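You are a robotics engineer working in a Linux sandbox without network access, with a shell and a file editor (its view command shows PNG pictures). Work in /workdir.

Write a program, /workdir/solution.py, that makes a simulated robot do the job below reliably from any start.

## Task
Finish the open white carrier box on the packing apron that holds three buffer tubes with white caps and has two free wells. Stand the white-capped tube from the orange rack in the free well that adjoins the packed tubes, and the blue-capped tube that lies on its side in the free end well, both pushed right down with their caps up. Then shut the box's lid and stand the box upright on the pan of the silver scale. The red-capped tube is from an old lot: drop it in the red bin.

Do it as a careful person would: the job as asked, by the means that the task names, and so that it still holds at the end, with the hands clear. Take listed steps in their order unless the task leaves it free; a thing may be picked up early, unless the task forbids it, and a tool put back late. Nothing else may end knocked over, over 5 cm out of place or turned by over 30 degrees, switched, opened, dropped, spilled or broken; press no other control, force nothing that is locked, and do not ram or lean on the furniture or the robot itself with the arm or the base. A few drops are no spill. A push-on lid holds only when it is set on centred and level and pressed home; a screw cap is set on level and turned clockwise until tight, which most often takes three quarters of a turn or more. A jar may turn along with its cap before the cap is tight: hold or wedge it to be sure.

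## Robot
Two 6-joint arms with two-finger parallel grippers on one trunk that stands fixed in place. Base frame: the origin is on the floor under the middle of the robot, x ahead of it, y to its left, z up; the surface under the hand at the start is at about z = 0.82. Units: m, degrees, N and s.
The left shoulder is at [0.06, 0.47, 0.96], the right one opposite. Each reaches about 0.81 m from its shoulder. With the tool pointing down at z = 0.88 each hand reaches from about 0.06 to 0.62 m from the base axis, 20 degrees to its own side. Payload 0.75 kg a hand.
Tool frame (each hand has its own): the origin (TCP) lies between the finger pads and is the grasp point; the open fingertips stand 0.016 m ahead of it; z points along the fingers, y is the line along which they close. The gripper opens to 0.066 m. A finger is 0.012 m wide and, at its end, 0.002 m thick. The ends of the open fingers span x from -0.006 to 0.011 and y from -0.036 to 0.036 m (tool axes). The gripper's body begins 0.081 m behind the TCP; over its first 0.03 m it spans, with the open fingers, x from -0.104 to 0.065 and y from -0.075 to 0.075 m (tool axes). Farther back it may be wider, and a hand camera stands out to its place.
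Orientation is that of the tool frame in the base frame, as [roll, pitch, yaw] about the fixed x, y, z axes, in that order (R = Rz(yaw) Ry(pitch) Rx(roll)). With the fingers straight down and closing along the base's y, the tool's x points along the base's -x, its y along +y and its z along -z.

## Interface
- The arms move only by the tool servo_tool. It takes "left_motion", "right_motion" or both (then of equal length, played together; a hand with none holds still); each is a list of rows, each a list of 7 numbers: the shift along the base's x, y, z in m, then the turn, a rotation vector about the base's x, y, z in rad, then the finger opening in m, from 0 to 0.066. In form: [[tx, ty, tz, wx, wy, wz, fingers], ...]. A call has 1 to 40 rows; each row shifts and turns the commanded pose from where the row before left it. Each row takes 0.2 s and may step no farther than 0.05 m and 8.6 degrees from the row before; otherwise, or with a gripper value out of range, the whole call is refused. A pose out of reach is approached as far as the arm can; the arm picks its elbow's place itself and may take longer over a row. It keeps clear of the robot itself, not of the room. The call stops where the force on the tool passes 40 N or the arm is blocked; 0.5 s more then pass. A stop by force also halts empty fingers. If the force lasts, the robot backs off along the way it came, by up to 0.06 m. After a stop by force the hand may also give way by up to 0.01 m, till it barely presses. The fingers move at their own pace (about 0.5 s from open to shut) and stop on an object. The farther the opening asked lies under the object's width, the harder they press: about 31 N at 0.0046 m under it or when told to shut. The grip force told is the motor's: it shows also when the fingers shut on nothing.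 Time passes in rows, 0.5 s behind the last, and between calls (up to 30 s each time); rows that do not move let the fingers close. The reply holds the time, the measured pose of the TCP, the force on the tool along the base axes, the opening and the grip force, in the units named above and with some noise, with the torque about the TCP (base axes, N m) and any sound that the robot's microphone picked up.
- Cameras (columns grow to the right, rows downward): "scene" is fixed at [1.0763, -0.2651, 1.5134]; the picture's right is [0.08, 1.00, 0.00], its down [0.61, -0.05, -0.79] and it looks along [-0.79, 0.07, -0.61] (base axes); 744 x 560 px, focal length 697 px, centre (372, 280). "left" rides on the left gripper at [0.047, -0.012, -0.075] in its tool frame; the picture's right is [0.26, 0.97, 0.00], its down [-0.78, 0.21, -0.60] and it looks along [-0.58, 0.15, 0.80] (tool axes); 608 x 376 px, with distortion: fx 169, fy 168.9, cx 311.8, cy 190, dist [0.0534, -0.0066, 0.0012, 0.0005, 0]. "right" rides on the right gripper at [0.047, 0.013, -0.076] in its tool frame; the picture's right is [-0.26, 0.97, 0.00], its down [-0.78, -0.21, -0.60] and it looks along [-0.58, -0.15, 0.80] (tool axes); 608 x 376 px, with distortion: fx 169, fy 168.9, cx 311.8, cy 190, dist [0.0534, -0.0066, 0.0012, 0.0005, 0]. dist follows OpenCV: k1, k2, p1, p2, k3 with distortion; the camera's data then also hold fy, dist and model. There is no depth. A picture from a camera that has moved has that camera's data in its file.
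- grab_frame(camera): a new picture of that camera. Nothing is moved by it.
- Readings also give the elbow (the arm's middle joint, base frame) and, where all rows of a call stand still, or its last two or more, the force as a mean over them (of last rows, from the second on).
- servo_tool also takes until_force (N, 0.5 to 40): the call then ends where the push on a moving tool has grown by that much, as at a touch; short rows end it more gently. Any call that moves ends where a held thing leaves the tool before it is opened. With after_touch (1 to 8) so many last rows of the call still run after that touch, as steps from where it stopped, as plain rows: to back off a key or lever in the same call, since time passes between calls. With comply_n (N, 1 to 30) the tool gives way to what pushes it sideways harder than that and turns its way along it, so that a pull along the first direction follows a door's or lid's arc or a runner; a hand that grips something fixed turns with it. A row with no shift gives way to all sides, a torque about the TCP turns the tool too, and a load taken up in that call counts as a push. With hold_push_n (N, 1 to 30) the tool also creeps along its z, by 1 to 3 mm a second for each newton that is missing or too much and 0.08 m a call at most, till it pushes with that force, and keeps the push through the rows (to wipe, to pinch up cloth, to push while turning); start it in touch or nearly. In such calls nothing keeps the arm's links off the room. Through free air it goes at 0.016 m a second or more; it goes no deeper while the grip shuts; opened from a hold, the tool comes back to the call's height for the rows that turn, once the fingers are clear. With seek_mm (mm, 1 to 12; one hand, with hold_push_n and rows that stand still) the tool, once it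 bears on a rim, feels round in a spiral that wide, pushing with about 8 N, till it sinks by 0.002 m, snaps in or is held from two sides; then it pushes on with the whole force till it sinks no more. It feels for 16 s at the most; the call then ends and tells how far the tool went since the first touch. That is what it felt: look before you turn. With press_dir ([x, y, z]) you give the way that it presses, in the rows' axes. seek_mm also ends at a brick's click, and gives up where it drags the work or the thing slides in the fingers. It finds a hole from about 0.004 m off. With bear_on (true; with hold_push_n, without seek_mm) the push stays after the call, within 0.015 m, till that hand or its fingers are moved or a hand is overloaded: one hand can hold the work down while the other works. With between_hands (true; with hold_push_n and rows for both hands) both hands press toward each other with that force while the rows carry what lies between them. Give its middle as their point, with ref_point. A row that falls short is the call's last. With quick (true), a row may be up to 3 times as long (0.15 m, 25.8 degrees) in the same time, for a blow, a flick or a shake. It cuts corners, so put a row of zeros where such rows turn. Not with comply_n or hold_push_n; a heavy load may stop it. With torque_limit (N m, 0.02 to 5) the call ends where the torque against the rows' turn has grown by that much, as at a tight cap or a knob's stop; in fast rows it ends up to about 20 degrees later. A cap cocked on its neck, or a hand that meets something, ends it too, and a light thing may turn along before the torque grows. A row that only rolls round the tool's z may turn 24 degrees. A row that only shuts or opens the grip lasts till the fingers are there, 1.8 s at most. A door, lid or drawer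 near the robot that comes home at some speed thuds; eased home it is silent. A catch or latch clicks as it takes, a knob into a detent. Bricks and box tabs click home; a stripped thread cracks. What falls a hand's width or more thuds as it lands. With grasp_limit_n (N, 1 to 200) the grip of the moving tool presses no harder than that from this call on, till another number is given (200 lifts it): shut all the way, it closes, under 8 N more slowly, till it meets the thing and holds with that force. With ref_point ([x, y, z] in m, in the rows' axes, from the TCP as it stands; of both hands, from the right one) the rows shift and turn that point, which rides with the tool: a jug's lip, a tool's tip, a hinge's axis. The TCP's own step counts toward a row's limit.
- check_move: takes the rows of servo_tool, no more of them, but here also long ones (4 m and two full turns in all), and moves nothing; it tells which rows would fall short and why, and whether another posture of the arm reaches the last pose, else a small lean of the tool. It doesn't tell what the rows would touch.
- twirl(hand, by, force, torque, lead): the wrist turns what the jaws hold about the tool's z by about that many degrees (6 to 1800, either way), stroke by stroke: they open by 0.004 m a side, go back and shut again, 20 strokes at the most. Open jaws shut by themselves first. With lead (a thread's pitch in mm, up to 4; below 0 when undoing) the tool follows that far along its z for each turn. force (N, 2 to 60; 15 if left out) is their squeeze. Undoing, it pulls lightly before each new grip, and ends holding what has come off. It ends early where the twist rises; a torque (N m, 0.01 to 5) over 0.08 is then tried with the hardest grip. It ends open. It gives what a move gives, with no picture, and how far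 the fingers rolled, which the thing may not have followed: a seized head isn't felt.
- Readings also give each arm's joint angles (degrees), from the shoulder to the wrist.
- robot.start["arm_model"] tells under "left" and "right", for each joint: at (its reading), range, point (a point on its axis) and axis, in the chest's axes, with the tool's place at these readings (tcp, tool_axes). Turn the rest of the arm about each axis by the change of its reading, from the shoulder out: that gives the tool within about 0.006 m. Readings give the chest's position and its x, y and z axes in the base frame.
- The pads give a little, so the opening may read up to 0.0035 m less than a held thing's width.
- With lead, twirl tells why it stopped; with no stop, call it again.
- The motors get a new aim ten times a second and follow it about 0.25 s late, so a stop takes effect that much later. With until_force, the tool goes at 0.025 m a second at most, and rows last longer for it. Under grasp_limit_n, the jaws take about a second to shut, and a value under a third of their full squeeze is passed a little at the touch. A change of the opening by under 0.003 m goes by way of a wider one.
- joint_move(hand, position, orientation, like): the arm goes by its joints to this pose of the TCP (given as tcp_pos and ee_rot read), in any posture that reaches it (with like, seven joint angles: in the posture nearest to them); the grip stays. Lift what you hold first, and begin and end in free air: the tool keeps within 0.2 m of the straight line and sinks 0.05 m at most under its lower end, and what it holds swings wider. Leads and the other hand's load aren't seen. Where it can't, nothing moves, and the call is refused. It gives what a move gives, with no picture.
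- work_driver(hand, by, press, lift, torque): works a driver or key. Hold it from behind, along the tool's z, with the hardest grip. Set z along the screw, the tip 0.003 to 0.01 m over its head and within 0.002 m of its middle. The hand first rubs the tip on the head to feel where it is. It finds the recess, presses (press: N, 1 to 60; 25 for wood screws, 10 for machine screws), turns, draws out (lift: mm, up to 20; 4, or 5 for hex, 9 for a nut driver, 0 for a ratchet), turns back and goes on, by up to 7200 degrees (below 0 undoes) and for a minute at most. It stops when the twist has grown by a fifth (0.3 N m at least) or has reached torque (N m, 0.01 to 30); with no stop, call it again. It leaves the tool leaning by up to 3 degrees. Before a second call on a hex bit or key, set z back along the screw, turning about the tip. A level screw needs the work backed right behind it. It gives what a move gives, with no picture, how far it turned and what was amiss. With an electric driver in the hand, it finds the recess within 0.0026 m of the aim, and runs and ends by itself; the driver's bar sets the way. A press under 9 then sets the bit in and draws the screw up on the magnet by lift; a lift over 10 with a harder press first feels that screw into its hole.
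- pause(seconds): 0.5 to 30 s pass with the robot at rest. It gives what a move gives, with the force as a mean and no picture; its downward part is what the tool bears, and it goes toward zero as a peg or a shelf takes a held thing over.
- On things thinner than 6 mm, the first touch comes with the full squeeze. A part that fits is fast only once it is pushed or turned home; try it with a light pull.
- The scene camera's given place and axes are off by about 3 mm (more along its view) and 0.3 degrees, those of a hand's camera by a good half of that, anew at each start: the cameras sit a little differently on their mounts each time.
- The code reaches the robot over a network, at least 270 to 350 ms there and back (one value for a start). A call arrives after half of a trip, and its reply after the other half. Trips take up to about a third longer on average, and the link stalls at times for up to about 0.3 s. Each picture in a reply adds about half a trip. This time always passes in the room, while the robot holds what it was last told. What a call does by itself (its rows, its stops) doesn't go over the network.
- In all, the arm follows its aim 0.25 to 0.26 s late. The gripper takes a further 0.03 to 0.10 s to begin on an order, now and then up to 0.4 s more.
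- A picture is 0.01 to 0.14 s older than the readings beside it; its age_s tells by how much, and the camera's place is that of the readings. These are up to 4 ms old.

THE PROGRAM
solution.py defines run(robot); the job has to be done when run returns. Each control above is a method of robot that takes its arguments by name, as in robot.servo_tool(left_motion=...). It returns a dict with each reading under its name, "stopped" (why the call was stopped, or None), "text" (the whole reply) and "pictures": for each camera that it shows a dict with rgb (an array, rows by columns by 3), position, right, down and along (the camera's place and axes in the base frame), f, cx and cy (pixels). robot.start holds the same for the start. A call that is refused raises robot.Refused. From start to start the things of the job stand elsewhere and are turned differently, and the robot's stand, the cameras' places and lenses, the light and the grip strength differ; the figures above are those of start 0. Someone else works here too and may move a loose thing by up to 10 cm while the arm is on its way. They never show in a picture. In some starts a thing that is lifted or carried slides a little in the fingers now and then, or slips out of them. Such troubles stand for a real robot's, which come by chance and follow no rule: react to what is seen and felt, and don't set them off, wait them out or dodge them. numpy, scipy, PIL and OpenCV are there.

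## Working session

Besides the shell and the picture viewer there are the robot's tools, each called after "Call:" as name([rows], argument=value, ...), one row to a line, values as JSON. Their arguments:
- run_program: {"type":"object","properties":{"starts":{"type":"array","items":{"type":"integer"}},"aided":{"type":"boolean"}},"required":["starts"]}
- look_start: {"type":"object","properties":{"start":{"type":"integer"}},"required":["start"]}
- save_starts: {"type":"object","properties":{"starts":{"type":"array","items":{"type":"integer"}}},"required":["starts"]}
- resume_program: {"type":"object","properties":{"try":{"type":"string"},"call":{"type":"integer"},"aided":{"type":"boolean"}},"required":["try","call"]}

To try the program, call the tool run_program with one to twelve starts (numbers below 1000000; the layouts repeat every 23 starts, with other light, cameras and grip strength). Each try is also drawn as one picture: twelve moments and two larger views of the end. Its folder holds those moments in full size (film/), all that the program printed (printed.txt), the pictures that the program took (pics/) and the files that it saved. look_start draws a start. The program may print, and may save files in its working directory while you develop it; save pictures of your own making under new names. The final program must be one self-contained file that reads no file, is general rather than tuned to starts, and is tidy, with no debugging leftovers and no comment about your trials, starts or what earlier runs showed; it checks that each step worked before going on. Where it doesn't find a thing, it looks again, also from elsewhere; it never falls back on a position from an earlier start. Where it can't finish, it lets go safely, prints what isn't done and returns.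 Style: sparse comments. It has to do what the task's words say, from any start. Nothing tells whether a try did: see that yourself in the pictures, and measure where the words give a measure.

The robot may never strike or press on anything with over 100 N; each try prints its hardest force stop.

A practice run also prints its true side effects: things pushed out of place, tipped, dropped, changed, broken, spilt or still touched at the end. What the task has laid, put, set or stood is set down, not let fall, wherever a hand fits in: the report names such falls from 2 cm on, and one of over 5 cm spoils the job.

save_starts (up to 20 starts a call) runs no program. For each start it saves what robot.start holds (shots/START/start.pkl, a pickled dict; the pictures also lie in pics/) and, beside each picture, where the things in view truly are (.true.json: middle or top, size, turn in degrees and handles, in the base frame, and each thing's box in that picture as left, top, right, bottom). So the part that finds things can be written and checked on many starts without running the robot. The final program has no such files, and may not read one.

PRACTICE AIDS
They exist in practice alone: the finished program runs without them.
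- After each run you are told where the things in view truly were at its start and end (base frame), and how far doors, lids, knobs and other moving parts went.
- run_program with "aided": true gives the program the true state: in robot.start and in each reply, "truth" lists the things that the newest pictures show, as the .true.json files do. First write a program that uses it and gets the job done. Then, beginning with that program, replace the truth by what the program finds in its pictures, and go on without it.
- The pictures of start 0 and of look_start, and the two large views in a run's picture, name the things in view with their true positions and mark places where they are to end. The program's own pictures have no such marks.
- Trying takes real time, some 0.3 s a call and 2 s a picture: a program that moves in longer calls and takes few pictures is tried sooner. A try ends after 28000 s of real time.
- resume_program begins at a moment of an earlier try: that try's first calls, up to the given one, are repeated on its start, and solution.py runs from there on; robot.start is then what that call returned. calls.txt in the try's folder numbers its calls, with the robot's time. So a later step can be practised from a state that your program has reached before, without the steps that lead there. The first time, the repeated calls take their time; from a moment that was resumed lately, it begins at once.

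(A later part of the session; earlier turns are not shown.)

```bash
cd /workdir && ls && cat build.sh && wc -l parts/* && cat parts/g_job.py
```

```text
build.sh
exp0.py
exp1.py
exp2.py
exp3.py
exp4.py
exp_drop.py
exp_ins.py
parts
pics
runs
shots
solution.py
start0
t.py
t2.py
t3.py
t4.py
t5.py
t6.py
t7.py
t8.py
t9.py
tools
v
#!/bin/bash
cd /workdir; cat parts/*.py tools/tracing.py "$1" > solution.py; python -c "import ast;ast.parse(open('solution.py').read())"
  119 parts/a_geom.py
   97 parts/b_view.py
  217 parts/b_zfit.py
  198 parts/b_zshapes.py
  244 parts/c_arm.py
  105 parts/d_world.py
  183 parts/e_rig.py
  249 parts/f_find.py
  439 parts/g_job.py
 1851 total


# ---------------------------------------------------------------- the job

GRIP, FINGERTIP = np.array([3.3, 0, 11]) * MM, np.array([3.3, 0, 16]) * MM
WELLS = {WHITE_TUBE: -PITCH * Y, BLUE_TUBE: -2 * PITCH * Y}
SLIP = spread([0.002, 0.3 * MM, 0.002], [1.5, 6, 0.01])
REGRASP = 5  # the cost of having to set a thing down and take it anew
NUDGED = [standing(0.003, 3)]
# Folding the lid with the fingers astride the box: the front fingertip's x and z in the box's frame (mm),
# the hand's tilt over the box (degrees), the opening (mm), and the steps taken to get there.
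FOLD = [(-20, 40, 0, 60, 1), (-12, 46, 0, 25, 4), (-12, 46, 32, 25, 3), (-19, 49, 32, 25, 1), (-25, 49, 32, 25, 1),
        (-25, 34, 32, 25, 2)]


class Job(Scout):
    def holder(self, name):
        return next((arm for arm in self.arms.values() if arm.load == name), None)

    def check_on(self, arm, name, least=0.36, wider=NUDGED):
        """Looks at a thing with a hand's camera; it must be where it was, or else the rack that it stands in."""
        view = self.survey(arm.side, name)
        if not self.see(view, name, least, wider):
            if self.world.parent[name] != RACK:
                raise Lost(name)
            if not self.see(view, RACK, 0.33):
                raise Lost(RACK)

    def confirm(self, name, views, least):
        """A larger thing must be where it was, in one of the views that should show it well."""
        views = [view for view in views if self.in_sight(view, name, 0.5)]
        if not any([self.see(view, name, least, [standing(0.005, 3)]) for view in views]):
            raise Lost(name)

    # ------------------------------------------------------------ picking a tube up

    def grasps(self, name):
        """Ways to take a tube: a cost, the lean from its axis if by the cap, the tool's axes, the point gripped."""
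        axis = self.world.pose(name).R[:, 2]
        if axis[2] > 0.7:
            return [(0, lean, aligning(Z, axis) @ tool_axes(head, lean), 0 * Z)
                    for lean, head in product((35, 45, 55), range(-180, 180, 10))]
        by_cap = [(0, lean, tool_axes(heading(-axis), 90 - lean, 180), 0 * Z) for lean in (62, 66, 70, 76, 83)]
        by_waist = [((lean / 40) ** 2 + (skew / 15) ** 2, None, tool_axes(heading(axis) + skew, lean, roll), TIP / 3)
                    for skew, lean, roll in product((0, 20, -20, 38, -38), range(-45, 46, 15), (0, 180))]
        return by_waist + by_cap * (name in WELLS)

    def plan_pick(self, name):
        tube, options = self.world.pose(name), []
        for arm in self.arms.values():
            distance, tips, onward = self.surroundings(arm, [name]), finger_points(0.028), {}
            for cost, lean, R, point in self.grasps(name):
                cost += self.cost(arm, holding(R, tube @ point, GRIP), distance, tips, 0.002)
                if cost < np.inf:
                    if lean not in onward:
                        held = Pose(GRIP, tool_axes(0, lean or 0).T)
                        ways = self.ways_to_bin(arm) if name == RED_TUBE else self.ways_in(arm, name, held) if lean else []
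                        onward[lean] = min([REGRASP] + [way[0] for way in ways])
                    options.append((cost + onward[lean], arm, R, point))
        return cheapest(options, f"take the {name}", 30)

    def pick(self, name):
        arm, R, point = self.plan_pick(name)
        self.park(self.other(arm))
        planned = self.world.pose(name)
        lying, back = planned.R[2, 2] < 0.7, unit(Z - R[:, 2])

        def at(way):
            tube = self.world.pose(name)
            turned = about(Z, lying * (heading(tube.R[:, 2]) - heading(planned.R[:, 2])))
            return holding(turned @ R, tube @ point + way * back, GRIP)

        self.travel(arm, at(0.06), 0.045)
        self.check_on(arm, name, 0.22, [level_spread(planned, [0.003, 0.003, 0.2 * MM], [0.2, 0.2, 5])] * int(lying))
        for way in (0.025, 0.009):
            arm.move(at(way), 0.01, opening=0.028)
            self.check_on(arm, name, 0.22, ())
        arm.settle(at(-0.7 * MM * lying), 1.1 * MM, point=GRIP)
        if not 0.006 < arm.grip(0, grasp_limit_n=200) < 0.016:
            arm.grip(0.028)
            arm.move(at(0.05), 0.01)
            raise Lost(name)
        held = self.world.between(name, arm.side)[0]
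        note('gripped', arm.width, fmt(held.p))
        pinched = Pose(held.p * (1, 0, 1), aligning(held.R[:, 2], held.R[:, 2] * (1, 0, 1)) @ held.R)
        pinched.R = np.c_[np.cross(Y, pinched.R[:, 2]), Y, pinched.R[:, 2]]
        self.world.put(name, pinched, spread([0.001, 0.3 * MM, 0.001], [1, 2.5, 0.01]), arm.side)
        arm.move(arm.tool.shifted((0.025 if lying else 0.035) * Z), 0.007)
        self.see(self.survey(arm.side), name, 0.3, [SLIP])
        note('held', fmt(self.world.value[name].p), angle(self.world.value[name].R[:, 2], -Z))
        return arm

    # ------------------------------------------------------------ standing it in its well

    def over_well(self, name, held, head, height, aside=0.0, slant=0.0):
        """The tool's pose that has the held tube's tip at a height over its well, the cap a little off the lid."""
        R = tool_axes(head, angle(held.R[:, 2], -Z))
        R = aligning(R @ held.R[:, 2], (-0.05 - 0.08 * slant, -0.11 * slant, 1)) @ R
        return self.world.pose(BOX) @ holding(R, WELLS[name] + aside + height * Z, held @ TIP)

    @staticmethod
    def below_cap(held):
        """How much lower than by its cap a tube is held."""
        return max(-(held.inv @ GRIP)[2] - 0.001, 0)

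    def ways_in(self, arm, name, held):
        if self.below_cap(held) > 0.008:
            return []
        distance, tips = self.surroundings(arm, [name]), finger_points(0.016)
        return [(self.cost(arm, self.over_well(name, held, head, 0.031), distance, tips, 0.0) + (head / 70) ** 2, head)
                for head in range(-60, 61, 10)]

    def post_watcher(self, arm, postures, target, across):
        """Puts the hand's camera where it sees the target from the side of the other hand's heading."""
        distance = self.surroundings(arm, others=postures, depth=max(NEAR_SIDE, target[0] + 0.08))
        tips, options = finger_points(OPEN), []
        for swing, dip in product((-120, -100, -80, -60, 60, 80, 100, 120), (25, 37, 50)):
            if abs(wrap(across + swing - self.world.pose(BOX).yaw)) < 102:
                for roll, far in product((180, 135, -135, 90, -90, 0), (0.125, 0.16, 0.2, 0.26)):
                    goal = self.eyeing(arm, target, far, across + swing, dip, roll)
                    cost = ((abs(swing) - 90) / 50) ** 2 + ((dip - 45) / 25) ** 2 + 10 * (far - 0.125)
                    options.append((cost + self.cost(arm, goal, distance, tips, 0.015), goal, swing, dip, roll, far))
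        self.travel(arm, cheapest(options, "watch the box")[0], OPEN)
        self.survey(arm.side)

    def track(self, name, sources, whole=False):
        """Looks at the box and the held tube; gives the tip's place over its well."""
        self.world.blur(BOX, standing(0.3 * MM, 0.3))
        self.world.blur(name, SLIP * (0.3 if whole else 0.01))
        views = [self.look(source) for source in sources]
        if not self.see_together(views, BOX, NUDGED[0]):
            raise Lost(BOX)
        seen = [self.see(view, name, 0.4, [4 * SLIP] * (whole and view is views[0])) for view in views]
        tube = self.world.between(name, BOX)[0]
        note('tip', fmt(tube @ TIP - WELLS[name]), np.degrees(tube.R[:2, 2]).round(1), 'held', fmt(self.world.value[name].p), TRUTH(self, '', self.world.pose(name) @ (-0.019 * Z)), STATE(self))
        return tube @ TIP - WELLS[name], seen

    def insert(self, arm, name):
        head, = cheapest(self.ways_in(arm, name, self.world.value[name]), f"put the {name} in", 20)
        watcher = self.other(arm)

        def at(height, aside=0 * Z):
            return self.over_well(name, self.world.value[name], head, height, aside)

        self.park(watcher)
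        self.travel(arm, at(0.066), clear=0.025)
        self.track(name, [arm.side])
        box, sources = self.world.pose(BOX), [arm.side, "scene"]
        with suppress(Unreachable):
            postures = [q for q in (arm.q, arm.joints(at(0.024))) if q is not None]
            self.post_watcher(watcher, postures, box @ (WELLS[name] + 0.052 * Z), box.yaw + head)
            sources = [watcher.side, arm.side]
        for attempt in range(12):
            aside = about(Z, 137 * attempt - 94) @ X * 0.45 * MM * np.sqrt(max(attempt - 1, 0))
            arm.move(at(0.06), 0.008)
            tip, seen = self.track(name, sources, True)
            if norm(tip[:2]) > 0.004 or not (seen[0] or (any(seen) and attempt > 1)):
                continue
            arm.move(at(0.046), 0.006)
            self.track(name, sources)
            arm.move(at(0.04, aside), 0.005)
            for _ in range(3):
                arm.settle(at(WELL_MOUTH + 0.003, aside), np.array([0.4, 0.4, 1.2]) * MM, 5, self.world.value[name] @ TIP)
                if np.abs(self.track(name, sources)[0] - aside)[:2].max() < 0.55 * MM:
                    break
            arm.move(at(WELL_MOUTH - 0.004, aside), 0.003)
            if self.track(name, sources)[0][2] < WELL_MOUTH - 0.0015:
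                arm.move(at(0.019 + self.below_cap(self.world.value[name])), 0.003)
                if (self.world.between(name, BOX)[0] @ TIP)[2] < WELL_MOUTH - 0.004:
                    break
        else:
            raise Failed(f"the {name} does not go into its well")
        note('IN after', attempt + 1)
        arm.grip(0.0165)
        self.assume_in_well(name)
        arm.move(arm.tool.shifted(0.03 * Z - 0.025 * about(Z, box.yaw + head) @ X), 0.008)

    def assume_in_well(self, name):
        self.world.put(name, Pose(WELLS[name] + WELL_FLOOR * Z - TIP), spread([0.4 * MM, 0.4 * MM, 0.001], 1), BOX)

    def view_box(self, steep):
        box = self.world.pose(BOX)
        view = self.peer(box @ (0.045 * Z), 0.15, BOX, NEAR_SIDE + 0.02, steep=steep, facing=box.yaw)
        if not self.see(view, BOX, 0.35, NUDGED):
            raise Lost(BOX)
        return view

    def seated(self, name):
        """Whether a tube's cap shows in its well, level with the others."""
        view = self.view_box(60)
        top = ring(CAP / 2 * Z, 6.2 * MM, -1, 24, channel=CAPS[name] or GREY)
        found = self.match(view, name, lambda eye: top, spread([0, 0, 0.003], 0))
        tint = view.contrast(found.pose @ (CAP / 2 * Z)[None], 0.012, BLUE, rank=6)[0]
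        proud = found.pose.minus(self.world.pose(name))[2]
        note('SEATED', '%.2f tint %.2f proud %.1f' % (found.merit, tint, proud / MM), TRUTH(self, '', self.world.pose(name) @ (-0.019 * Z)), STATE(self))
        return proud < 0.005 and (tint > 0.12 if CAPS[name] else found.merit > 0.35 and tint < 0.3)

    def pack(self, name):
        self.need(BOX, name)
        if self.world.parent[name] != BOX:
            self.insert(self.holder(name) or self.pick(name), name)
        if not self.seated(name):
            self.press(*self.lid_hand(), WELLS[name] + 0.046 * Z, 0.09)
            if not self.seated(name):
                raise Lost(name)
        self.packed += 1
        self.world.forget(name)

    # ------------------------------------------------------------ shutting the lid

    def astride(self, R, x, z, tilt, opening):
        tilted = about(Y, -tilt)
        return self.world.pose(BOX) @ holding(tilted @ R, (np.array([x, 0, z]) + tilted @ X * opening / 2) * MM, FINGERTIP)

    def lid_hand(self):
        """The arm, and its tool's axes in the box's frame, that best gets astride the box."""
        options = []
        for arm in self.arms.values():
            distance = self.surroundings(arm, [BOX, *WELLS])
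            for head, lean in product((90, -90), (0, 12, -12, 24)):
                R = tool_axes(head, lean)
                costs = [self.cost(arm, self.astride(R, *key[:4]), distance, finger_points(key[3] * MM), 0.003) for key in FOLD[::5]]
                options.append((sum(costs) + (lean / 40) ** 2, arm, R))
        arm, R = cheapest(options, "get at the lid", 20)
        self.park(self.other(arm))
        return arm, R

    def fold(self, arm, R):
        """One finger braces the box's front while the other brings the lid over and tucks it in."""
        self.travel(arm, self.astride(R, -23, 100, 0, 66), OPEN)
        self.check_on(arm, BOX)
        arm.move(self.astride(R, -23, 75, 0, 66))
        self.check_on(arm, BOX)
        arm.move(self.astride(R, *FOLD[0][:4]), 0.008, opening=FOLD[0][3] * MM)
        self.see(self.look(arm.side), BOX, wider=NUDGED)
        for before, after in zip(FOLD, FOLD[1:]):
            for key in np.linspace(before[:4], after[:4], after[4] + 1)[1:]:
                arm.move(self.astride(R, *key), 0.002, opening=key[3] * MM)
        note('folded', self.state.get('heard'))
        self.lid = 0.0
        arm.move(self.astride(R, -25, 58, 32, 25), 0.005)
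        arm.move(self.astride(R, -25, 72, 0, 50), 0.01, opening=0.05)

    def press(self, arm, R, point, start):
        """Pushes the shut fingertips down from a height to a point in the box's frame."""
        def at(height):
            return self.world.pose(BOX) @ holding(R, point * (1, 1, 0) + height * Z, FINGERTIP)

        self.travel(arm, at(start + 0.015), 0.04, 0.02)
        self.check_on(arm, BOX, 0.3)
        arm.move(at(start + 0.004), 0.005, opening=0.0)
        arm.settle(at(start), 0.001, point=FINGERTIP)
        arm.move(at(point[2]), 0.002, free=False)
        note('pressed', fmt(self.world.between(arm.side, BOX)[0] @ FINGERTIP), arm.value('ft_force'))
        arm.move(at(start + 0.022), 0.008)

    def lid_angle(self):
        view = self.view_box(30)
        merits = {lid: self.match(view, BOX, box_shape(4, lid)).merit for lid in (0.0, 12.0, 120.0)}
        note('LID', np.round(list(merits.values()), 2), STATE(self))
        return max(merits, key=merits.get)

    def shut(self):
        self.need(BOX)
        for _ in range(3):
            arm, R = self.lid_hand()
            if self.lid > 45:
                self.fold(arm, R)
            self.press(arm, R, np.array([-4.5, 0, 46]) * MM, 0.058)
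            self.lid = self.lid_angle()
            if not self.lid:
                return
        raise Failed("the lid does not stay shut")

    # ------------------------------------------------------------ standing the box on the scale

    def on_pan(self, held, yaw, height):
        return self.world.pose(SCALE) @ flat(*(PAN + height * Z), yaw) @ held.inv

    def ways_to_pan(self, arm, held):
        distance, tips = self.surroundings(arm, [BOX]), finger_points(0.04)
        return [(self.cost(arm, self.on_pan(held, yaw, 0), distance, tips, 0.003) + (wrap(2 * yaw) / 80) ** 2, yaw)
                for yaw in (0, 10, -10, 20, -20, 180, 170, -170)]

    def lift_box(self):
        options = []
        for arm in self.arms.values():
            distance = self.surroundings(arm, [BOX])
            for head, lean, roll in product((90, -90), (0, 15, 25, 35, 45), (0, 180)):
                grasp = holding(tool_axes(head, lean, roll), 0.032 * Z, GRIP)
                cost = self.cost(arm, self.world.pose(BOX) @ grasp, distance, finger_points(0.04), 0.003)
                if cost < np.inf:
                    options.append((cost + min(REGRASP, min(self.ways_to_pan(arm, grasp.inv))[0]) + (lean / 60) ** 2, arm, grasp))
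        arm, grasp = cheapest(options, "carry the box", 20)
        self.park(self.other(arm))
        back = unit(0.4 * Z - grasp.R[:, 2])
        self.travel(arm, self.world.pose(BOX) @ grasp.shifted(0.075 * back), 0.05)
        self.check_on(arm, BOX, 0.3)
        arm.move(self.world.pose(BOX) @ grasp.shifted(0.04 * back), 0.01, opening=0.04)
        self.check_on(arm, BOX, 0.3)
        arm.move(self.world.pose(BOX) @ grasp, 0.006)
        arm.settle(self.world.pose(BOX) @ grasp, 0.001, point=GRIP)
        arm.grip(0, grasp_limit_n=20)
        if not 0.016 < arm.grip(0) < 0.026:
            arm.grip(0.05)
            arm.move(arm.tool.shifted(0.06 * Z), 0.01)
            raise Lost(BOX)
        self.world.attach(BOX, arm.side, spread(0.5 * MM, 1))
        arm.move(arm.tool.shifted(0.012 * Z), 0.004)
        return arm

    def put_on_pan(self, arm):
        yaw, = cheapest(self.ways_to_pan(arm, self.world.value[BOX]), "reach the scale", 20)
        self.travel(arm, self.on_pan(self.world.value[BOX], yaw, 0.012), clear=0.012)
        views = [self.look(arm.side), self.look("scene")]
        self.confirm(SCALE, views, 0.33)
        self.see(views[0], BOX, 0.4, [spread(0.002, 4)])
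        note('over', STATE(self), self.world.pose(BOX).p)
        for height in (0.004, -0.003):
            arm.move(self.on_pan(self.world.value[BOX], yaw, height), 0.002, free=height > 0)
        arm.grip(0.04)
        self.world.put(BOX, flat(*PAN, yaw), standing(0.002, 2), SCALE)
        arm.move(arm.tool.shifted(0.065 * Z), 0.008)

    def weigh(self):
        self.need(SCALE, BOX)
        if self.world.parent[BOX] != SCALE:
            arm = self.holder(BOX) or self.lift_box()
            self.put_on_pan(arm)
            if self.see(self.look(arm.side), BOX, 0.4, NUDGED):
                note('WEIGHED', STATE(self), self.world.pose(BOX).p)
                return
        if not self.see(self.peer(self.world.pose(BOX) @ (0.03 * Z), 0.17, BOX, steep=55), BOX, 0.33, [standing(0.006, 6)]):
            raise Lost(BOX)

    # ------------------------------------------------------------ dropping the old tube

    def ways_to_bin(self, arm):
        distance, bin_ = self.surroundings(arm, [BIN, RED_TUBE]), self.world.pose(BIN)
        goals = [(lean, bin_ @ holding(tool_axes(head, lean, roll), 0.035 * Z, GRIP))
                 for head, lean, roll in product((90, -90), (0, 15), (0, 180))]
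        return [(self.cost(arm, goal, distance, finger_points(0.03), 0.003) + lean / 50 + abs(heading(goal.R[:, 0]) % 360 - 180) / 360, goal)
                for lean, goal in goals]

    def put_in_bin(self, arm):
        goal, = cheapest(self.ways_to_bin(arm), "reach the bin", 20)
        self.travel(arm, goal.shifted(0.065 * Z), clear=0.025)
        self.confirm(BIN, [self.look(arm.side), self.look("scene")], 0.33)
        arm.move(cheapest(self.ways_to_bin(arm), "reach the bin", 20)[0], 0.01)
        arm.grip(0.03)
        self.world.put(RED_TUBE, Pose(0.01 * Z, LYING.R), spread(0.02, 20), BIN)
        arm.move(arm.tool.shifted(0.09 * Z), 0.015)

    def discard(self):
        self.need(BIN, RED_TUBE)
        if self.world.parent[RED_TUBE] != BIN:
            arm = self.holder(RED_TUBE) or self.pick(RED_TUBE)
            self.put_in_bin(arm)
            if self.in_bin(self.look(arm.side)):
                return
        if not self.in_bin(self.peer(self.world.pose(BIN).p, 0.24)):
            raise Lost(RED_TUBE)

    def in_bin(self, view):
        """Whether something pale of a tube's size lies on the bin's red floor."""
        self.confirm(BIN, [view], 0.25)
        view.pose = self.world.pose(view.camera)
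        at = view.project(self.world.pose(BIN) @ block_points((-0.038, -0.052, 0.008), (0.038, 0.057, 0.0081), 0.002))
        redness = sample(view.channels[RED], at)
        pale = (view.sees(at) & (redness < 0.3 * np.median(redness))).sum()
        note('IN BIN', pale, len(at), view.sees(at).mean(), np.median(redness))
        return pale > 50

    # ------------------------------------------------------------ keeping at it

    def set_down(self, arm):
        """Puts what a hand holds on a free spot that both arms reach."""
        name, options = arm.load, []
        distance, tips, held = self.surroundings(arm, depth=NEAR_SIDE), self.tips(arm, arm.width + 0.016), self.world.value[name]
        for x, y, yaw, flip in product((0.29, 0.35, 0.41), np.arange(-4, 5) * 0.05, range(0, 360, 45), (0, 180)):
            pose = flat(x, y, 0, yaw) @ SIGNS[name].rest @ Pose(R=about(Z, flip))
            goal = pose @ held.inv
            if goal.R[2, 2] < -0.4 and distance(goal @ tips, 0.0).min() > 0.025:
                awkward = 2 + 2 * pose.R[0] @ (-X if name == BOX else Z)
                options.append((self.cost(arm, goal, distance, tips, 0.025) + (y / 0.08) ** 2 + abs(x - 0.36) / 0.1 + awkward, goal, pose))
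        goal, pose = cheapest(options, f"set the {name} down", 30)
        self.travel(arm, goal.shifted(0.025 * Z), clear=0.02)
        arm.move(goal, 0.003)
        arm.grip(arm.width + 0.016)
        self.world.put(name, pose, level_spread(pose, [0.004, 0.004, 0.3 * MM], [0.2, 0.2, 5]))
        arm.move(goal.shifted(0.065 * Z), 0.008)

    def free_hands(self):
        for arm in self.arms.values():
            if arm.load:
                self.set_down(arm)

    def achieve(self, step, *args):
        """Does a step; what is lost on the way is looked for anew, and after other trouble it is taken up afresh."""
        for tries_left in range(6, -1, -1):
            try:
                return step(*args)
            except Failed as trouble:
                note('TROUBLE', repr(trouble), self.robot.n)
                if isinstance(trouble, Lost):
                    self.mislaid(trouble.name)
                else:
                    self.free_hands()
                if not tries_left or isinstance(trouble, Missing):
                    raise

    def mislaid(self, name):
        """A tube that was lost right over its well may have dropped into it."""
        loose = name in WELLS and self.world.parent[name] is None and self.world.knows(BOX)
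        if loose and norm((self.world.between(name, BOX)[0] @ TIP - WELLS[name])[:2]) < 0.01:
            self.assume_in_well(name)
        else:
            self.lose(name)


def run(robot):
    job = Job(RECORD(robot))
    job.look_round()
    carrier_steps = [("stand the white-capped tube in its well", job.pack, WHITE_TUBE),
                     ("stand the blue-capped tube in its well", job.pack, BLUE_TUBE),
                     ("shut the lid", job.shut), ("stand the box on the scale", job.weigh)]
    for steps in (carrier_steps, [("drop the red-capped tube in the bin", job.discard)]):
        try:
            while steps:
                note('STEP', steps[0][0], job.robot.n, job.state['time_s'])
                job.achieve(*steps[0][1:])
                steps.pop(0)
        except Failed as trouble:
            note('FAILED', trouble)
            print(f"Not done ({trouble}): {', '.join(step[0] for step in steps)}.")
            with suppress(Failed):
                job.free_hands()
    with suppress(Failed):
        job.park_both()
```

```bash
cd /workdir && cat exp_ins.py exp0.py exp_drop.py t9.py
```

```text
import pickle
RECORD=Rec
ENTRY=[(1.2,-1.5,1),(-1,-3,.7),(0,-5,0)]
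D=np.array([1,1,0])*MM
def insert(self, arm, name):
        head, = cheapest(self.ways_in(arm, name, self.world.value[name]), f"put the {name} in", 20)
        watcher = self.other(arm)
        def at(*a): return self.over_well(name, self.world.value[name], head, *a)
        self.park(watcher)
        self.travel(arm, at(0.066,0,1), clear=0.025)
        self.track(name, [arm.side])
        box, sources = self.world.pose(BOX), [arm.side, "scene"]
        postures = [q for q in (arm.q, arm.joints(at(0.024))) if q is not None]
        self.post_watcher(watcher, postures, box @ (WELLS[name] + 0.052 * Z), box.yaw + head)
        sources = [watcher.side, arm.side]
        errs=[(0,0)]*2+[(np.cos(a)*1.0,np.sin(a)*1.0) for a in np.arange(8)*np.pi/4]+[(np.cos(a)*1.7,np.sin(a)*1.7) for a in np.arange(8)*np.pi/4]+[(0,0)]*4
        for i,e in enumerate(errs):
            e=np.r_[e,0]*MM
            if i%4==0:
                arm.move(at(0.06,0,1), 0.008); self.track(name, sources, True)
            aside=e+1.2*D
            arm.move(at(0.042,aside,1), 0.005)
            for _ in range(2):
                arm.settle(at(WELL_MOUTH + 0.0045, aside,1), np.array([0.4, 0.4, 1.2]) * MM, 4, self.world.value[name] @ TIP)
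                a=self.track(name, sources)[0]
                if np.abs(a - aside)[:2].max() < 0.55 * MM: break
            b0=self.world.pose(BOX)
            tr=[]
            for s,h,sl in ENTRY:
                arm.move(at(WELL_MOUTH+h*MM,e+s*D,sl),0.0015,free=False)
                tr.append(fmt(self.world.between(name,BOX)[0]@TIP-WELLS[name]))
            b=self.track(name, sources)[0]
            note('TRIAL',name[:4],i,fmt(a-1.2*D),*tr,fmt(b),'IN' if b[2]<WELL_MOUTH-.0015 else 'stuck','box',fmt(self.world.pose(BOX).minus(b0)),STATE(self)[0])
            if i>=len(errs)-3 and b[2]<WELL_MOUTH-.0015: break
        arm.move(at(0.019 + self.below_cap(self.world.value[name])), 0.003)
        arm.grip(0.0165)
        self.assume_in_well(name)
        arm.move(arm.tool.shifted(0.03 * Z - 0.025 * about(Z, box.yaw + head) @ X), 0.008)
Job.insert=insert
def run(robot):
    job=Job(RECORD(robot)); job.look_round()
    job.achieve(job.pack,WHITE_TUBE); job.achieve(job.pack,BLUE_TUBE)

# fault injection, development only: lets a load go part way through its first long carry
import os
_start=int(os.getcwd().split('start')[-1]) if 'start' in os.getcwd() else 0
DROPS={WHITE_TUBE:[.35,.7,.55][_start%3],RED_TUBE:.6,BLUE_TUBE:.5}
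_route=Rig.route
def route(self,arm,goal,opening,clear):
    path=_route(self,arm,goal,opening,clear)
    if arm.load in DROPS:
        n=int(len(path)*DROPS.pop(arm.load)); arm.follow(path[:n]); note('FAULT drop',arm.load,arm.tool.p,self.robot.n)
        self.robot.servo_tool(**{arm.side+'_motion':[[0,0,0,0,0,0,.016]]*3})
        arm.grip(0)
        return path[n:]
    return path
Rig.route=route
note('cwd',os.getcwd())
import glob,re,sys,numpy as np,cv2
rows=[]
for d in sorted(sum([glob.glob('runs/%s*'%p) for p in sys.argv[1:]],[])):
    tips=[];name=None;head=None
    for l in open(d+'/notes.txt',errors='ignore'):
        m=re.match(r'PLAN take the (\w+).*\[\'(\w+)\', \'h(-?\d+) l(\d+)',l)
        if m: name,arm=m.group(1),m.group(2)
        m=re.match(r'PLAN put the .*\[(-?\d+)\]',l)
        if m: head=int(m.group(1)); tips=[]
        if l.startswith('held'): lean=float(l.split(']')[1])
        m=re.match(r'tip \[([^]]*)\]',l)
        if m: tips.append(np.array(m.group(1).split(),float))
        if l.startswith('IN after'):
            for i in range(1,len(tips)):
                last=i==len(tips)-1
                if tips[i][2]<38 and tips[i-1][2]<39 and (last or tips[i+1][2]>50): rows.append((d[5:],name,arm,head,lean,tips[i-1],tips[i],last))
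im=np.full((500,1500,3),255,np.uint8)
for j in range(3):
    for r in (50,100): cv2.circle(im,(250+500*j,250),r,(200,200,200))
    cv2.line(im,(500*j+20,250),(500*j+480,250),(200,200,200)); cv2.line(im,(500*j+250,20),(500*j+250,480),(200,200,200))
for d,name,arm,head,lean,a,b,ok in rows:
    c=(0,160,0) if ok else (0,0,255)
    for j,p in enumerate((a,b,b-a)): cv2.circle(im,(int(250+500*j+100*p[0]),int(250-100*p[1])),5,c,-1 if name=='white' else 1)
cv2.imwrite('v/a.png',im)
import collections
G=collections.defaultdict(list)
for r in rows: G[r[1],r[2],r[3]].append(r)
for k,v in sorted(G.items()):
    D=np.array([r[6]-r[5] for r in v]); ok=np.array([r[7] for r in v]); B=np.array([r[6] for r in v])
    print(k,'n',len(v),'ok',ok.sum(),'drift',D[:,:2].mean(0).round(2),'sd',D[:,:2].std(0).round(2),'in at',B[ok].mean(0).round(1),'stuck z',B[~ok,2].mean().round(1) if (~ok).any() else '')
```

```bash
cd /workdir && cat parts/a_geom.py parts/b_view.py parts/b_zfit.py
```

```text
"""Packs two tubes into a carrier box, shuts it, stands it on the scale and bins the old tube."""
from collections import namedtuple
from contextlib import suppress
from itertools import product

import cv2
import numpy as np
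from scipy.spatial import cKDTree
from scipy.spatial.transform import Rotation

MM = 0.001
X, Y, Z = np.eye(3)


class Failed(Exception):
    """A step could not be done."""


class Unreachable(Failed):
    """No arm has a good way to a place."""


class Missing(Failed):
    """A thing was looked for everywhere in vain."""


class Lost(Failed):
    """A thing is not where it was thought to be."""

    def __init__(self, name):
        super().__init__(f"the {name} is not where it was")
        self.name = name


# ---------------------------------------------------------------- geometry

def unit(v):
    v = np.asarray(v, float)
    return v / np.maximum(np.linalg.norm(v, axis=-1, keepdims=True), 1e-12)


def norm(v):
    return float(np.linalg.norm(v))


def turn(w):
    return cv2.Rodrigues(np.asarray(w, float))[0]


def about(axis, degrees):
    return turn(unit(axis) * np.radians(degrees))


def rotvec(R):
    return Rotation.from_matrix(R).as_rotvec()


def angle(a, b):
    return float(np.degrees(np.arccos(np.clip(unit(a) @ unit(b), -1, 1))))


def heading(v):
    return float(np.degrees(np.arctan2(v[1], v[0])))


def wrap(degrees):
    return (degrees + 180) % 360 - 180


def aligning(a, b):
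    """The shortest rotation that takes direction a to direction b."""
    return about(np.cross(a, b), angle(a, b))


class Pose:
    def __init__(self, p=(0, 0, 0), R=None):
        self.p = np.array(p, float)
        self.R = np.eye(3) if R is None else np.array(R, float)

    def __matmul__(self, other):
        if isinstance(other, Pose):
            return Pose(self.R @ other.p + self.p, self.R @ other.R)
        return np.asarray(other, float) @ self.R.T + self.p

    @property
    def inv(self):
        return Pose(-self.R.T @ self.p, self.R.T)

    @property
    def yaw(self):
        return heading(self.R[:, 0])

    def shifted(self, d):
        return Pose(self.p + d, self.R)

    def nudged(self, d):
        """Shifted by d[:3] and turned by d[3:], both in its own axes."""
        return self @ Pose(d[:3], turn(d[3:]))

    def minus(self, other):
        d = other.inv @ self
        return np.r_[d.p, rotvec(d.R)]

    def toward(self, other, share):
        return self.nudged(other.minus(self) * share)


def flat(x, y, z, yaw):
    return Pose((x, y, z), about(Z, yaw))


def tool_axes(head, lean, roll=0.0):
    """Fingers leaning from straight down toward a heading; at roll 0 the camera is beneath them."""
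    return about(Z, head) @ about(Y, -lean) @ np.diag([-1.0, 1.0, -1.0]) @ about(Z, roll)


def holding(R, place, point):
    """The pose with these axes that has one of its points at a place."""
    return Pose(place - R @ point, R)


# ---------------------------------------------------------------- pictures

GREY, BLUE, RED, ORANGE = range(4)


def tints(image):
    """Each colour's logarithm, less what is usual for grey of that brightness in the picture."""
    logs, bright = np.log(image + 25), image.mean(axis=2)
    logs -= logs.mean(axis=2, keepdims=True)
    greyish, levels = np.ptp(logs, axis=2) < 0.33, np.linspace(15, 255, 17)
    groups = [logs[greyish & (np.abs(bright - level) < 8)] for level in levels]
    usual = np.array([(level, *np.median(group, axis=0)) for level, group in zip(levels, groups) if len(group) > 200])
    return logs - np.dstack([np.interp(bright, usual[:, 0], usual[:, i]) for i in (1, 2, 3)]).astype(np.float32)


class View:
    """A picture with its camera; `pose` may be corrected once something known is seen."""

    def __init__(self, picture):
        self.rgb = np.asarray(picture["rgb"])
        self.height, self.width = self.rgb.shape[:2]
        axes = np.array([picture["right"], picture["down"], picture["along"]]).T
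        self.pose = Pose(picture["position"], Rotation.from_matrix(axes).as_matrix())
        self.f = np.array([picture["f"], picture.get("fy", picture["f"])])
        self.centre = np.array([picture["cx"], picture["cy"]]) - 0.5
        self.dist = np.array(picture.get("dist", np.zeros(5)), float)
        self.free = np.ones((self.height, self.width), np.uint8)
        image = cv2.GaussianBlur(self.rgb.astype(np.float32), (0, 0), 0.6)
        grey = np.log(image.mean(axis=2) + 25)
        r, g, b = cv2.split(tints(image))
        self.channels = [grey, np.maximum(2 * b - r - g, -0.06), r - g - np.abs(g - b), (r + g) / 2 - b]
        self.glare = cv2.erode(image.min(axis=2), np.ones((3, 3), np.uint8)) > 248
        steepest = [np.percentile(np.hypot(*np.gradient(g)), 99) for g in (grey, cv2.GaussianBlur(grey, (0, 0), 2))]
        self.softness = np.clip(2 / np.sqrt(max((steepest[0] / steepest[1]) ** 2 - 1, 0.1)), 1, 1.7)
        self._slopes = {}

    def project(self, points, pose=None):
        c = (pose or self.pose).inv @ points
        xy = c[..., :2] / np.maximum(c[..., 2:], 1e-4)
        x, y = xy[..., 0], xy[..., 1]
        r2 = np.minimum(x * x + y * y, 5.5)
        k1, k2, p1, p2, k3 = self.dist
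        bent = xy * (1 + r2 * (k1 + r2 * (k2 + r2 * k3)))[..., None]
        x, y = np.clip(x, -2.4, 2.4), np.clip(y, -2.4, 2.4)
        bent += np.stack([2 * p1 * x * y + p2 * (r2 + 2 * x * x), p1 * (r2 + 2 * y * y) + 2 * p2 * x * y], -1)
        return np.clip(bent * self.f + self.centre, -3000, 3000)

    def ray(self, pixels):
        pixels = np.asarray(pixels, float)
        xy = ((pixels - self.centre) / self.f).reshape(-1, 1, 2)
        xy = cv2.undistortPoints(xy, np.eye(3), self.dist).reshape(pixels.shape)
        return unit(np.concatenate([xy, np.ones_like(xy[..., :1])], -1) @ self.pose.R.T)

    def onto(self, pixels, z):
        ray = self.ray(pixels)
        return self.pose.p + ray * (z - self.pose.p[2]) / np.minimum(ray[..., 2:], -1e-3)

    def sees(self, pixels, margin=2):
        u, v = np.round(pixels[..., 0]).astype(int), np.round(pixels[..., 1]).astype(int)
        inside = (u >= margin) & (u < self.width - margin) & (v >= margin) & (v < self.height - margin)
        return inside & (self.free[np.clip(v, 0, self.height - 1), np.clip(u, 0, self.width - 1)] > 0)

    def patches(self, channel, size, contrast):
        """Marks the patches under a size that stand out in a channel; the darker ones if the contrast is negative."""
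        image = cv2.GaussianBlur(self.channels[channel], (0, 0), 1) * np.sign(contrast)
        return cv2.morphologyEx(image, cv2.MORPH_TOPHAT, np.ones((size, size), np.uint8)) > abs(contrast)

    def contrast(self, places, radius, channel, sign=1, rank=-2):
        """By how much each place stands out from a level circle around it; from all but a sample of it, by default."""
        image = cv2.GaussianBlur(self.channels[channel], (0, 0), 0.7) * sign
        around = self.project(places[:, None] + ring(0 * Z, radius, n=12)[:, :3])
        rivals = np.sort(np.where(self.sees(around, 0), sample(image, around), -9))[:, rank]
        return sample(image, self.project(places[:, None]))[:, 0] - rivals

    def slopes(self, blur):
        """Each channel's slope, scaled toward unit length where it is strong."""
        if blur not in self._slopes:
            soft = [cv2.GaussianBlur(c, (0, 0), blur) for c in self.channels]
            slope = np.array([np.dstack([cv2.Sobel(c, -1, 1, 0), cv2.Sobel(c, -1, 0, 1)]) / 8 for c in soft])
            size = np.linalg.norm(slope, axis=-1, keepdims=True)
            self._slopes[blur] = slope / (size + 0.02 / blur) * self.free[..., None]
        return self._slopes[blur]


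def cover(mask, pixels, value, margin):
    hull = cv2.convexHull(np.round(pixels).astype(np.int32))
    cv2.fillConvexPoly(mask, hull, value)
    cv2.polylines(mask, [hull], True, value, 2 * margin + 1)


def sample(image, pixels, method=cv2.INTER_LINEAR):
    pixels = np.asarray(pixels, np.float32)
    grid = pixels.reshape(-1, pixels.shape[-2] if pixels.ndim > 1 else 1, 2)
    out = cv2.remap(image, grid, None, method, borderMode=cv2.BORDER_REPLICATE)
    return out.reshape(pixels.shape[:-1] + image.shape[2:])


# ---------------------------------------------------------------- fitting shapes to edges
# An edge sample is a row: point, tangent, direction of its brighter side (or 0), channel, weight,
# and the weight with which it is missed if the picture lacks it.

def edge_rows(points, tangents, bright=None, channel=GREY, weight=1.0, due=1.0):
    rows = np.zeros((len(points), 12))
    rows[:, :3], rows[:, 3:6], rows[:, 9:] = points, unit(tangents), (channel, weight, due * weight)
    if bright is not None:
        rows[:, 6:9] = bright
    return rows


def segment(a, b, *look, step=2.5 * MM, **more):
    a, b = np.asarray(a, float), np.asarray(b, float)
    n = max(2, round(norm(b - a) / step))
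    return edge_rows(a + np.outer((np.arange(n) + 0.5) / n, b - a), b - a, *look, **more)


def ring(centre, radius, outward=0, n=16, **look):
    """A level circle; outward is 1 if it is brighter outside, -1 if inside."""
    a = np.arange(n) * 2 * np.pi / n
    spokes = np.c_[np.cos(a), np.sin(a), 0 * a]
    return edge_rows(centre + radius * spokes, np.cross(Z, spokes), outward * spokes, **look)


def clear_of_plates(rows, eye, plates):
    """The samples that no plate (corner, side, side) hides from the eye."""
    sight, keep = eye - rows[:, :3], np.ones(len(rows), bool)
    for corner, u, v in plates:
        n = np.cross(u, v)
        s = (corner - rows[:, :3]) @ n / (sight @ n + 1e-18)
        hit = rows[:, :3] + s[:, None] * sight - corner
        a, b = hit @ u / (u @ u), hit @ v / (v @ v)
        keep &= ~((s * np.linalg.norm(sight, axis=1) > 1.5 * MM) & (s < 1) & (a > 0) & (a < 1) & (b > 0) & (b < 1))
    return rows[keep]


def projected(view, pose, rows):
    """Pixels, picture normals and polarities of the samples."""
    points = rows[:, :3]
    at, along, toward = view.project(pose @ np.array([points, points + 0.2 * MM * rows[:, 3:6], points + 0.2 * MM * rows[:, 6:9]]))
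    normal = unit((along - at)[:, ::-1] * (-1, 1))
    return at, normal, np.sign(((toward - at) * normal).sum(1))


def in_picture(view, pose, rows):
    """The samples that are in sight, and their projection."""
    at, normal, polarity = projected(view, pose, rows)
    ahead = (view.pose.inv @ (pose @ rows[:, :3]))[:, 2] > 0.015
    keep = view.sees(at, 3) & ahead
    return rows[keep], at[keep], normal[keep], polarity[keep]


def pixel_jacobian(view, pose, points):
    base = view.project(pose @ points)
    return np.stack([(view.project(pose.nudged(1e-5 * e) @ points) - base) / 1e-5 for e in np.eye(6)], -1)


def find_edges(view, rows, at, normal, polarity, reach):
    """Offset along the normal of the likeliest edge near each sample, and its strength (0 to 1)."""
    steps = np.arange(-reach - 1.5, reach + 1.6, 0.5)
    profile = np.zeros((len(rows), len(steps)), np.float32)
    tangent = normal[:, ::-1] * (1, -1)
    for channel in np.unique(rows[:, 9]).astype(int):
        m = rows[:, 9] == channel
        line = at[m, None] + steps[:, None] * normal[m, None]
        profile[m] = sum(sample(view.channels[channel], line + s * tangent[m, None], cv2.INTER_CUBIC) for s in (-1, 0, 1)) / 3
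    slope = profile[:, 2:] - profile[:, :-2]
    slope = np.where(polarity[:, None] == 0, np.abs(slope), slope * polarity[:, None])
    left, mid, right, steps = slope[:, :-2], slope[:, 1:-1], slope[:, 2:], steps[2:-2]
    strength = np.maximum(mid, 0) / (np.abs(mid) + 0.03 / view.softness ** 2)
    merit = np.where((mid >= left) & (mid >= right), np.sqrt(np.maximum(mid, 0)), 0) * np.exp(-(steps / reach) ** 2)
    i, best = np.arange(len(rows)), merit.argmax(1)
    l, m, r = left[i, best], mid[i, best], right[i, best]
    offset = steps[best] + 0.25 * np.clip((l - r) / np.minimum(l - 2 * m + r, -1e-6), -1, 1)
    return offset, np.where(merit[i, best] > 0, strength[i, best], 0)


class Fit:
    def __init__(self, pose, cov, score, seen, cost):
        self.pose, self.cov, self.score, self.seen, self.cost = pose, cov, score, seen, cost
        self.merit = score - 0.006 * cost


def fit(shape, views, prior, cov, begin=None, reaches=(4, 3, 2, 1.5, 1.5)):
    """Moves a shape from its prior pose onto the edges in the views."""
    pose, known = begin or prior, np.linalg.inv(cov)
    for reach in reaches:
        J, offsets, weights, seen, glaring = [np.zeros((0, 6))], [[]], [[]], 0.0, 0.0
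        for view in views:
            rows, at, normal, polarity = in_picture(view, pose, shape(pose.inv @ view.pose.p))
            if len(rows):
                offset, strength = find_edges(view, rows, at, normal, polarity, reach)
                J.append(np.einsum("ni,nij->nj", normal, pixel_jacobian(view, pose, rows[:, :3])))
                offsets.append(offset)
                weights.append(strength * rows[:, 10])
                seen += rows[:, 11].sum()
                glaring += rows[:, 11] @ view.glare[tuple(np.round(at).astype(int).T[::-1])]
        J, offsets, weights = np.vstack(J), np.concatenate(offsets), np.concatenate(weights)
        d, pull = np.zeros(6), prior.minus(pose)
        for width in np.linspace(reach, 0.3 * reach, 4):
            w = weights / (1 + ((offsets - J @ d) / width) ** 2) ** 2
            info = J.T @ (w[:, None] * J) + known
            d = np.linalg.solve(info, J.T @ (w * offsets) + known @ pull)
        pose = pose.nudged(d)
    score = (weights * np.exp(-((offsets - J @ d) / 0.9) ** 2)).sum() / max(seen - 0.7 * glaring, 12)
    away = pose.minus(prior)
    return Fit(pose, np.linalg.inv(info), score, seen, away @ known @ away)


def agreement(view, rows, pixels, normal, polarity, blur):
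    """How well the picture's slopes suit the samples, for many trial placings at once."""
    u = np.clip(pixels[..., 0] + 0.5, 0, view.width - 1).astype(int)
    v = np.clip(pixels[..., 1] + 0.5, 0, view.height - 1).astype(int)
    slope = view.slopes(blur)[rows[:, 9].astype(int), v, u]
    across = slope[..., 0] * normal[:, 0] + slope[..., 1] * normal[:, 1]
    across = np.where(polarity == 0, np.abs(across), np.maximum(across * polarity, 0))
    return across ** 2 @ rows[:, 10]


def search(shape, views, prior, cov, tries=16000, keep=6):
    """Like fit, but first tries poses from all over the prior."""
    random, root, known = np.random.default_rng(0), np.linalg.cholesky(cov), np.linalg.inv(cov)
    sights = [(view, *in_picture(view, prior, shape(prior.inv @ view.pose.p))) for view in views]
    sights = [(view, *[a[::1 + len(a) // 130] for a in rest]) for view, *rest in sights if len(rest[0])]
    if not sights:
        return Fit(prior, cov, 0.0, 0.0, 0.0)
    J = np.concatenate([pixel_jacobian(view, prior, rows[:, :3]) for view, rows, *_ in sights]).reshape(-1, 6)
    motion = J.T @ J / len(J)

    def rate(nudges, blur):
        turns, total = Rotation.from_rotvec(nudges[:, 3:]).as_matrix(), 0
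        for view, rows, _, normal, polarity in sights:
            pixels = view.project(prior @ (rows[:, :3] @ turns.transpose(0, 2, 1) + nudges[:, None, :3]))
            total += agreement(view, rows, pixels, normal, polarity, blur)
        return total / sum(s[1][:, 10].sum() for s in sights) - 0.002 * (nudges @ known * nudges).sum(1)

    def peaks(nudges, scores, n, apart):
        found = []
        while len(found) < n and scores.max() > -9:
            found.append(nudges[scores.argmax()])
            d = nudges - found[-1]
            scores = np.where((d @ motion * d).sum(1) < apart ** 2, -9, scores)
        return np.array(found)

    nudges = random.standard_normal((tries, 6)) @ root.T * 1.15
    nudges = peaks(nudges, np.concatenate([rate(part, 2.0) for part in np.array_split(nudges, 8)]), 5 * keep, 3)
    for size in (1.2, 0.6):
        near = np.linalg.cholesky(np.linalg.inv(motion / size ** 2 + 4 * known))
        trials = nudges[:, None] + np.vstack([np.zeros(6), random.standard_normal((60, 6)) @ near.T])
        scores = rate(trials.reshape(-1, 6), 1.2).reshape(len(nudges), -1)
        nudges = trials[np.arange(len(nudges)), scores.argmax(1)]
    fits = [fit(shape, views, prior, cov, prior.nudged(d), (3, 2, 1.5)) for d in peaks(nudges, scores.max(1), keep, 2)]
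    best = max(fits, key=lambda f: f.merit)
    return fit(shape, views, prior, cov, best.pose, (2.5, 2, 1.5, 1.5))


def clutter(view, shape, pose):
    """How busy the picture is right around a shape, from 0 to 1."""
    inside = np.zeros_like(view.free)
    at = projected(view, pose, shape(pose.inv @ view.pose.p))[0]
    cv2.fillConvexPoly(inside, cv2.convexHull(np.round(at).astype(np.int32)), 1)
    apart = cv2.distanceTransform(1 - inside, cv2.DIST_L2, 3)
    around = view.slopes(1.6)[GREY][(apart > 4) & (apart < 14) & (view.free > 0)]
    return float((around ** 2).sum() / max(len(around), 1))


def hunt(view, shape, rest, spot, pixels, keep=8):
    """Fits of a shape that rests like `rest` at any heading, with a spot of it at one of the pixels; best first."""
    level, trials = (rest @ spot)[2], []
    tiles = (pixels // (view.f[0] / 8)) @ (1000, 1)
    for tile in np.unique(tiles):
        choices = pixels[tiles == tile]
        centre, yaw = choices.mean(0), 0.0
        middle, places = view.onto(centre, level), view.onto(choices, level)
        while yaw < 360:
            R = about(Z, yaw) @ rest.R
            pose = Pose(middle - R @ spot, R)
            rows = shape(pose.inv @ view.pose.p)
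            rows = rows[::1 + len(rows) // 70]
            at, normal, polarity = projected(view, pose, rows)
            scores = agreement(view, rows, at + (choices - centre)[:, None], normal, polarity, 1.6) / rows[:, 10].sum()
            trials.append((scores.max(), Pose(places[scores.argmax()] - R @ spot, R)))
            yaw += np.clip(500 / np.ptp(at, axis=0).max(), 5, 15)
    picked = []
    for _, pose in sorted(trials, key=lambda trial: -trial[0]):
        if len(picked) < 4 * keep and all(norm(pose.p - p.p) > 0.01 or norm(rotvec(pose.R @ p.R.T)) > 0.6 for p in picked):
            picked.append(pose)
    cov = level_spread(rest, [0.003, 0.003, 0.002], [1, 1, 5])

    def ranked(fits):
        for found in fits:
            unseen = 1 - found.seen / shape(found.pose.inv @ view.pose.p)[:, 11].sum()
            found.merit -= 0.4 * clutter(view, shape, found.pose) + 0.6 * max(unseen - 0.15, 0)
        return sorted(fits, key=lambda found: -found.merit)

    fits = ranked([fit(shape, [view], pose, cov, reaches=(3, 2, 1.5)) for pose in picked])
    return ranked([search(shape, [view], found.pose, cov, 1200, 2) for found in fits[:keep]])


def level_spread(pose, shift, degrees):
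    """A covariance given along the base's axes, in the axes of a pose."""
    axes = np.kron(np.eye(2), pose.R)
    return axes.T @ spread(shift, degrees) @ axes


def spread(shift, degrees):
    """Covariance of a pose in its own axes."""
    return np.diag(np.r_[np.ones(3) * shift, np.radians(np.ones(3) * degrees)] ** 2 + 1e-12)


def carrier(source, target):
    """Takes a small motion of a frame to that of another frame that is rigid with it."""
    d = target.inv @ source
    return np.block([[d.R, np.cross(d.p, d.R.T).T], [np.zeros((3, 3)), d.R]])
```

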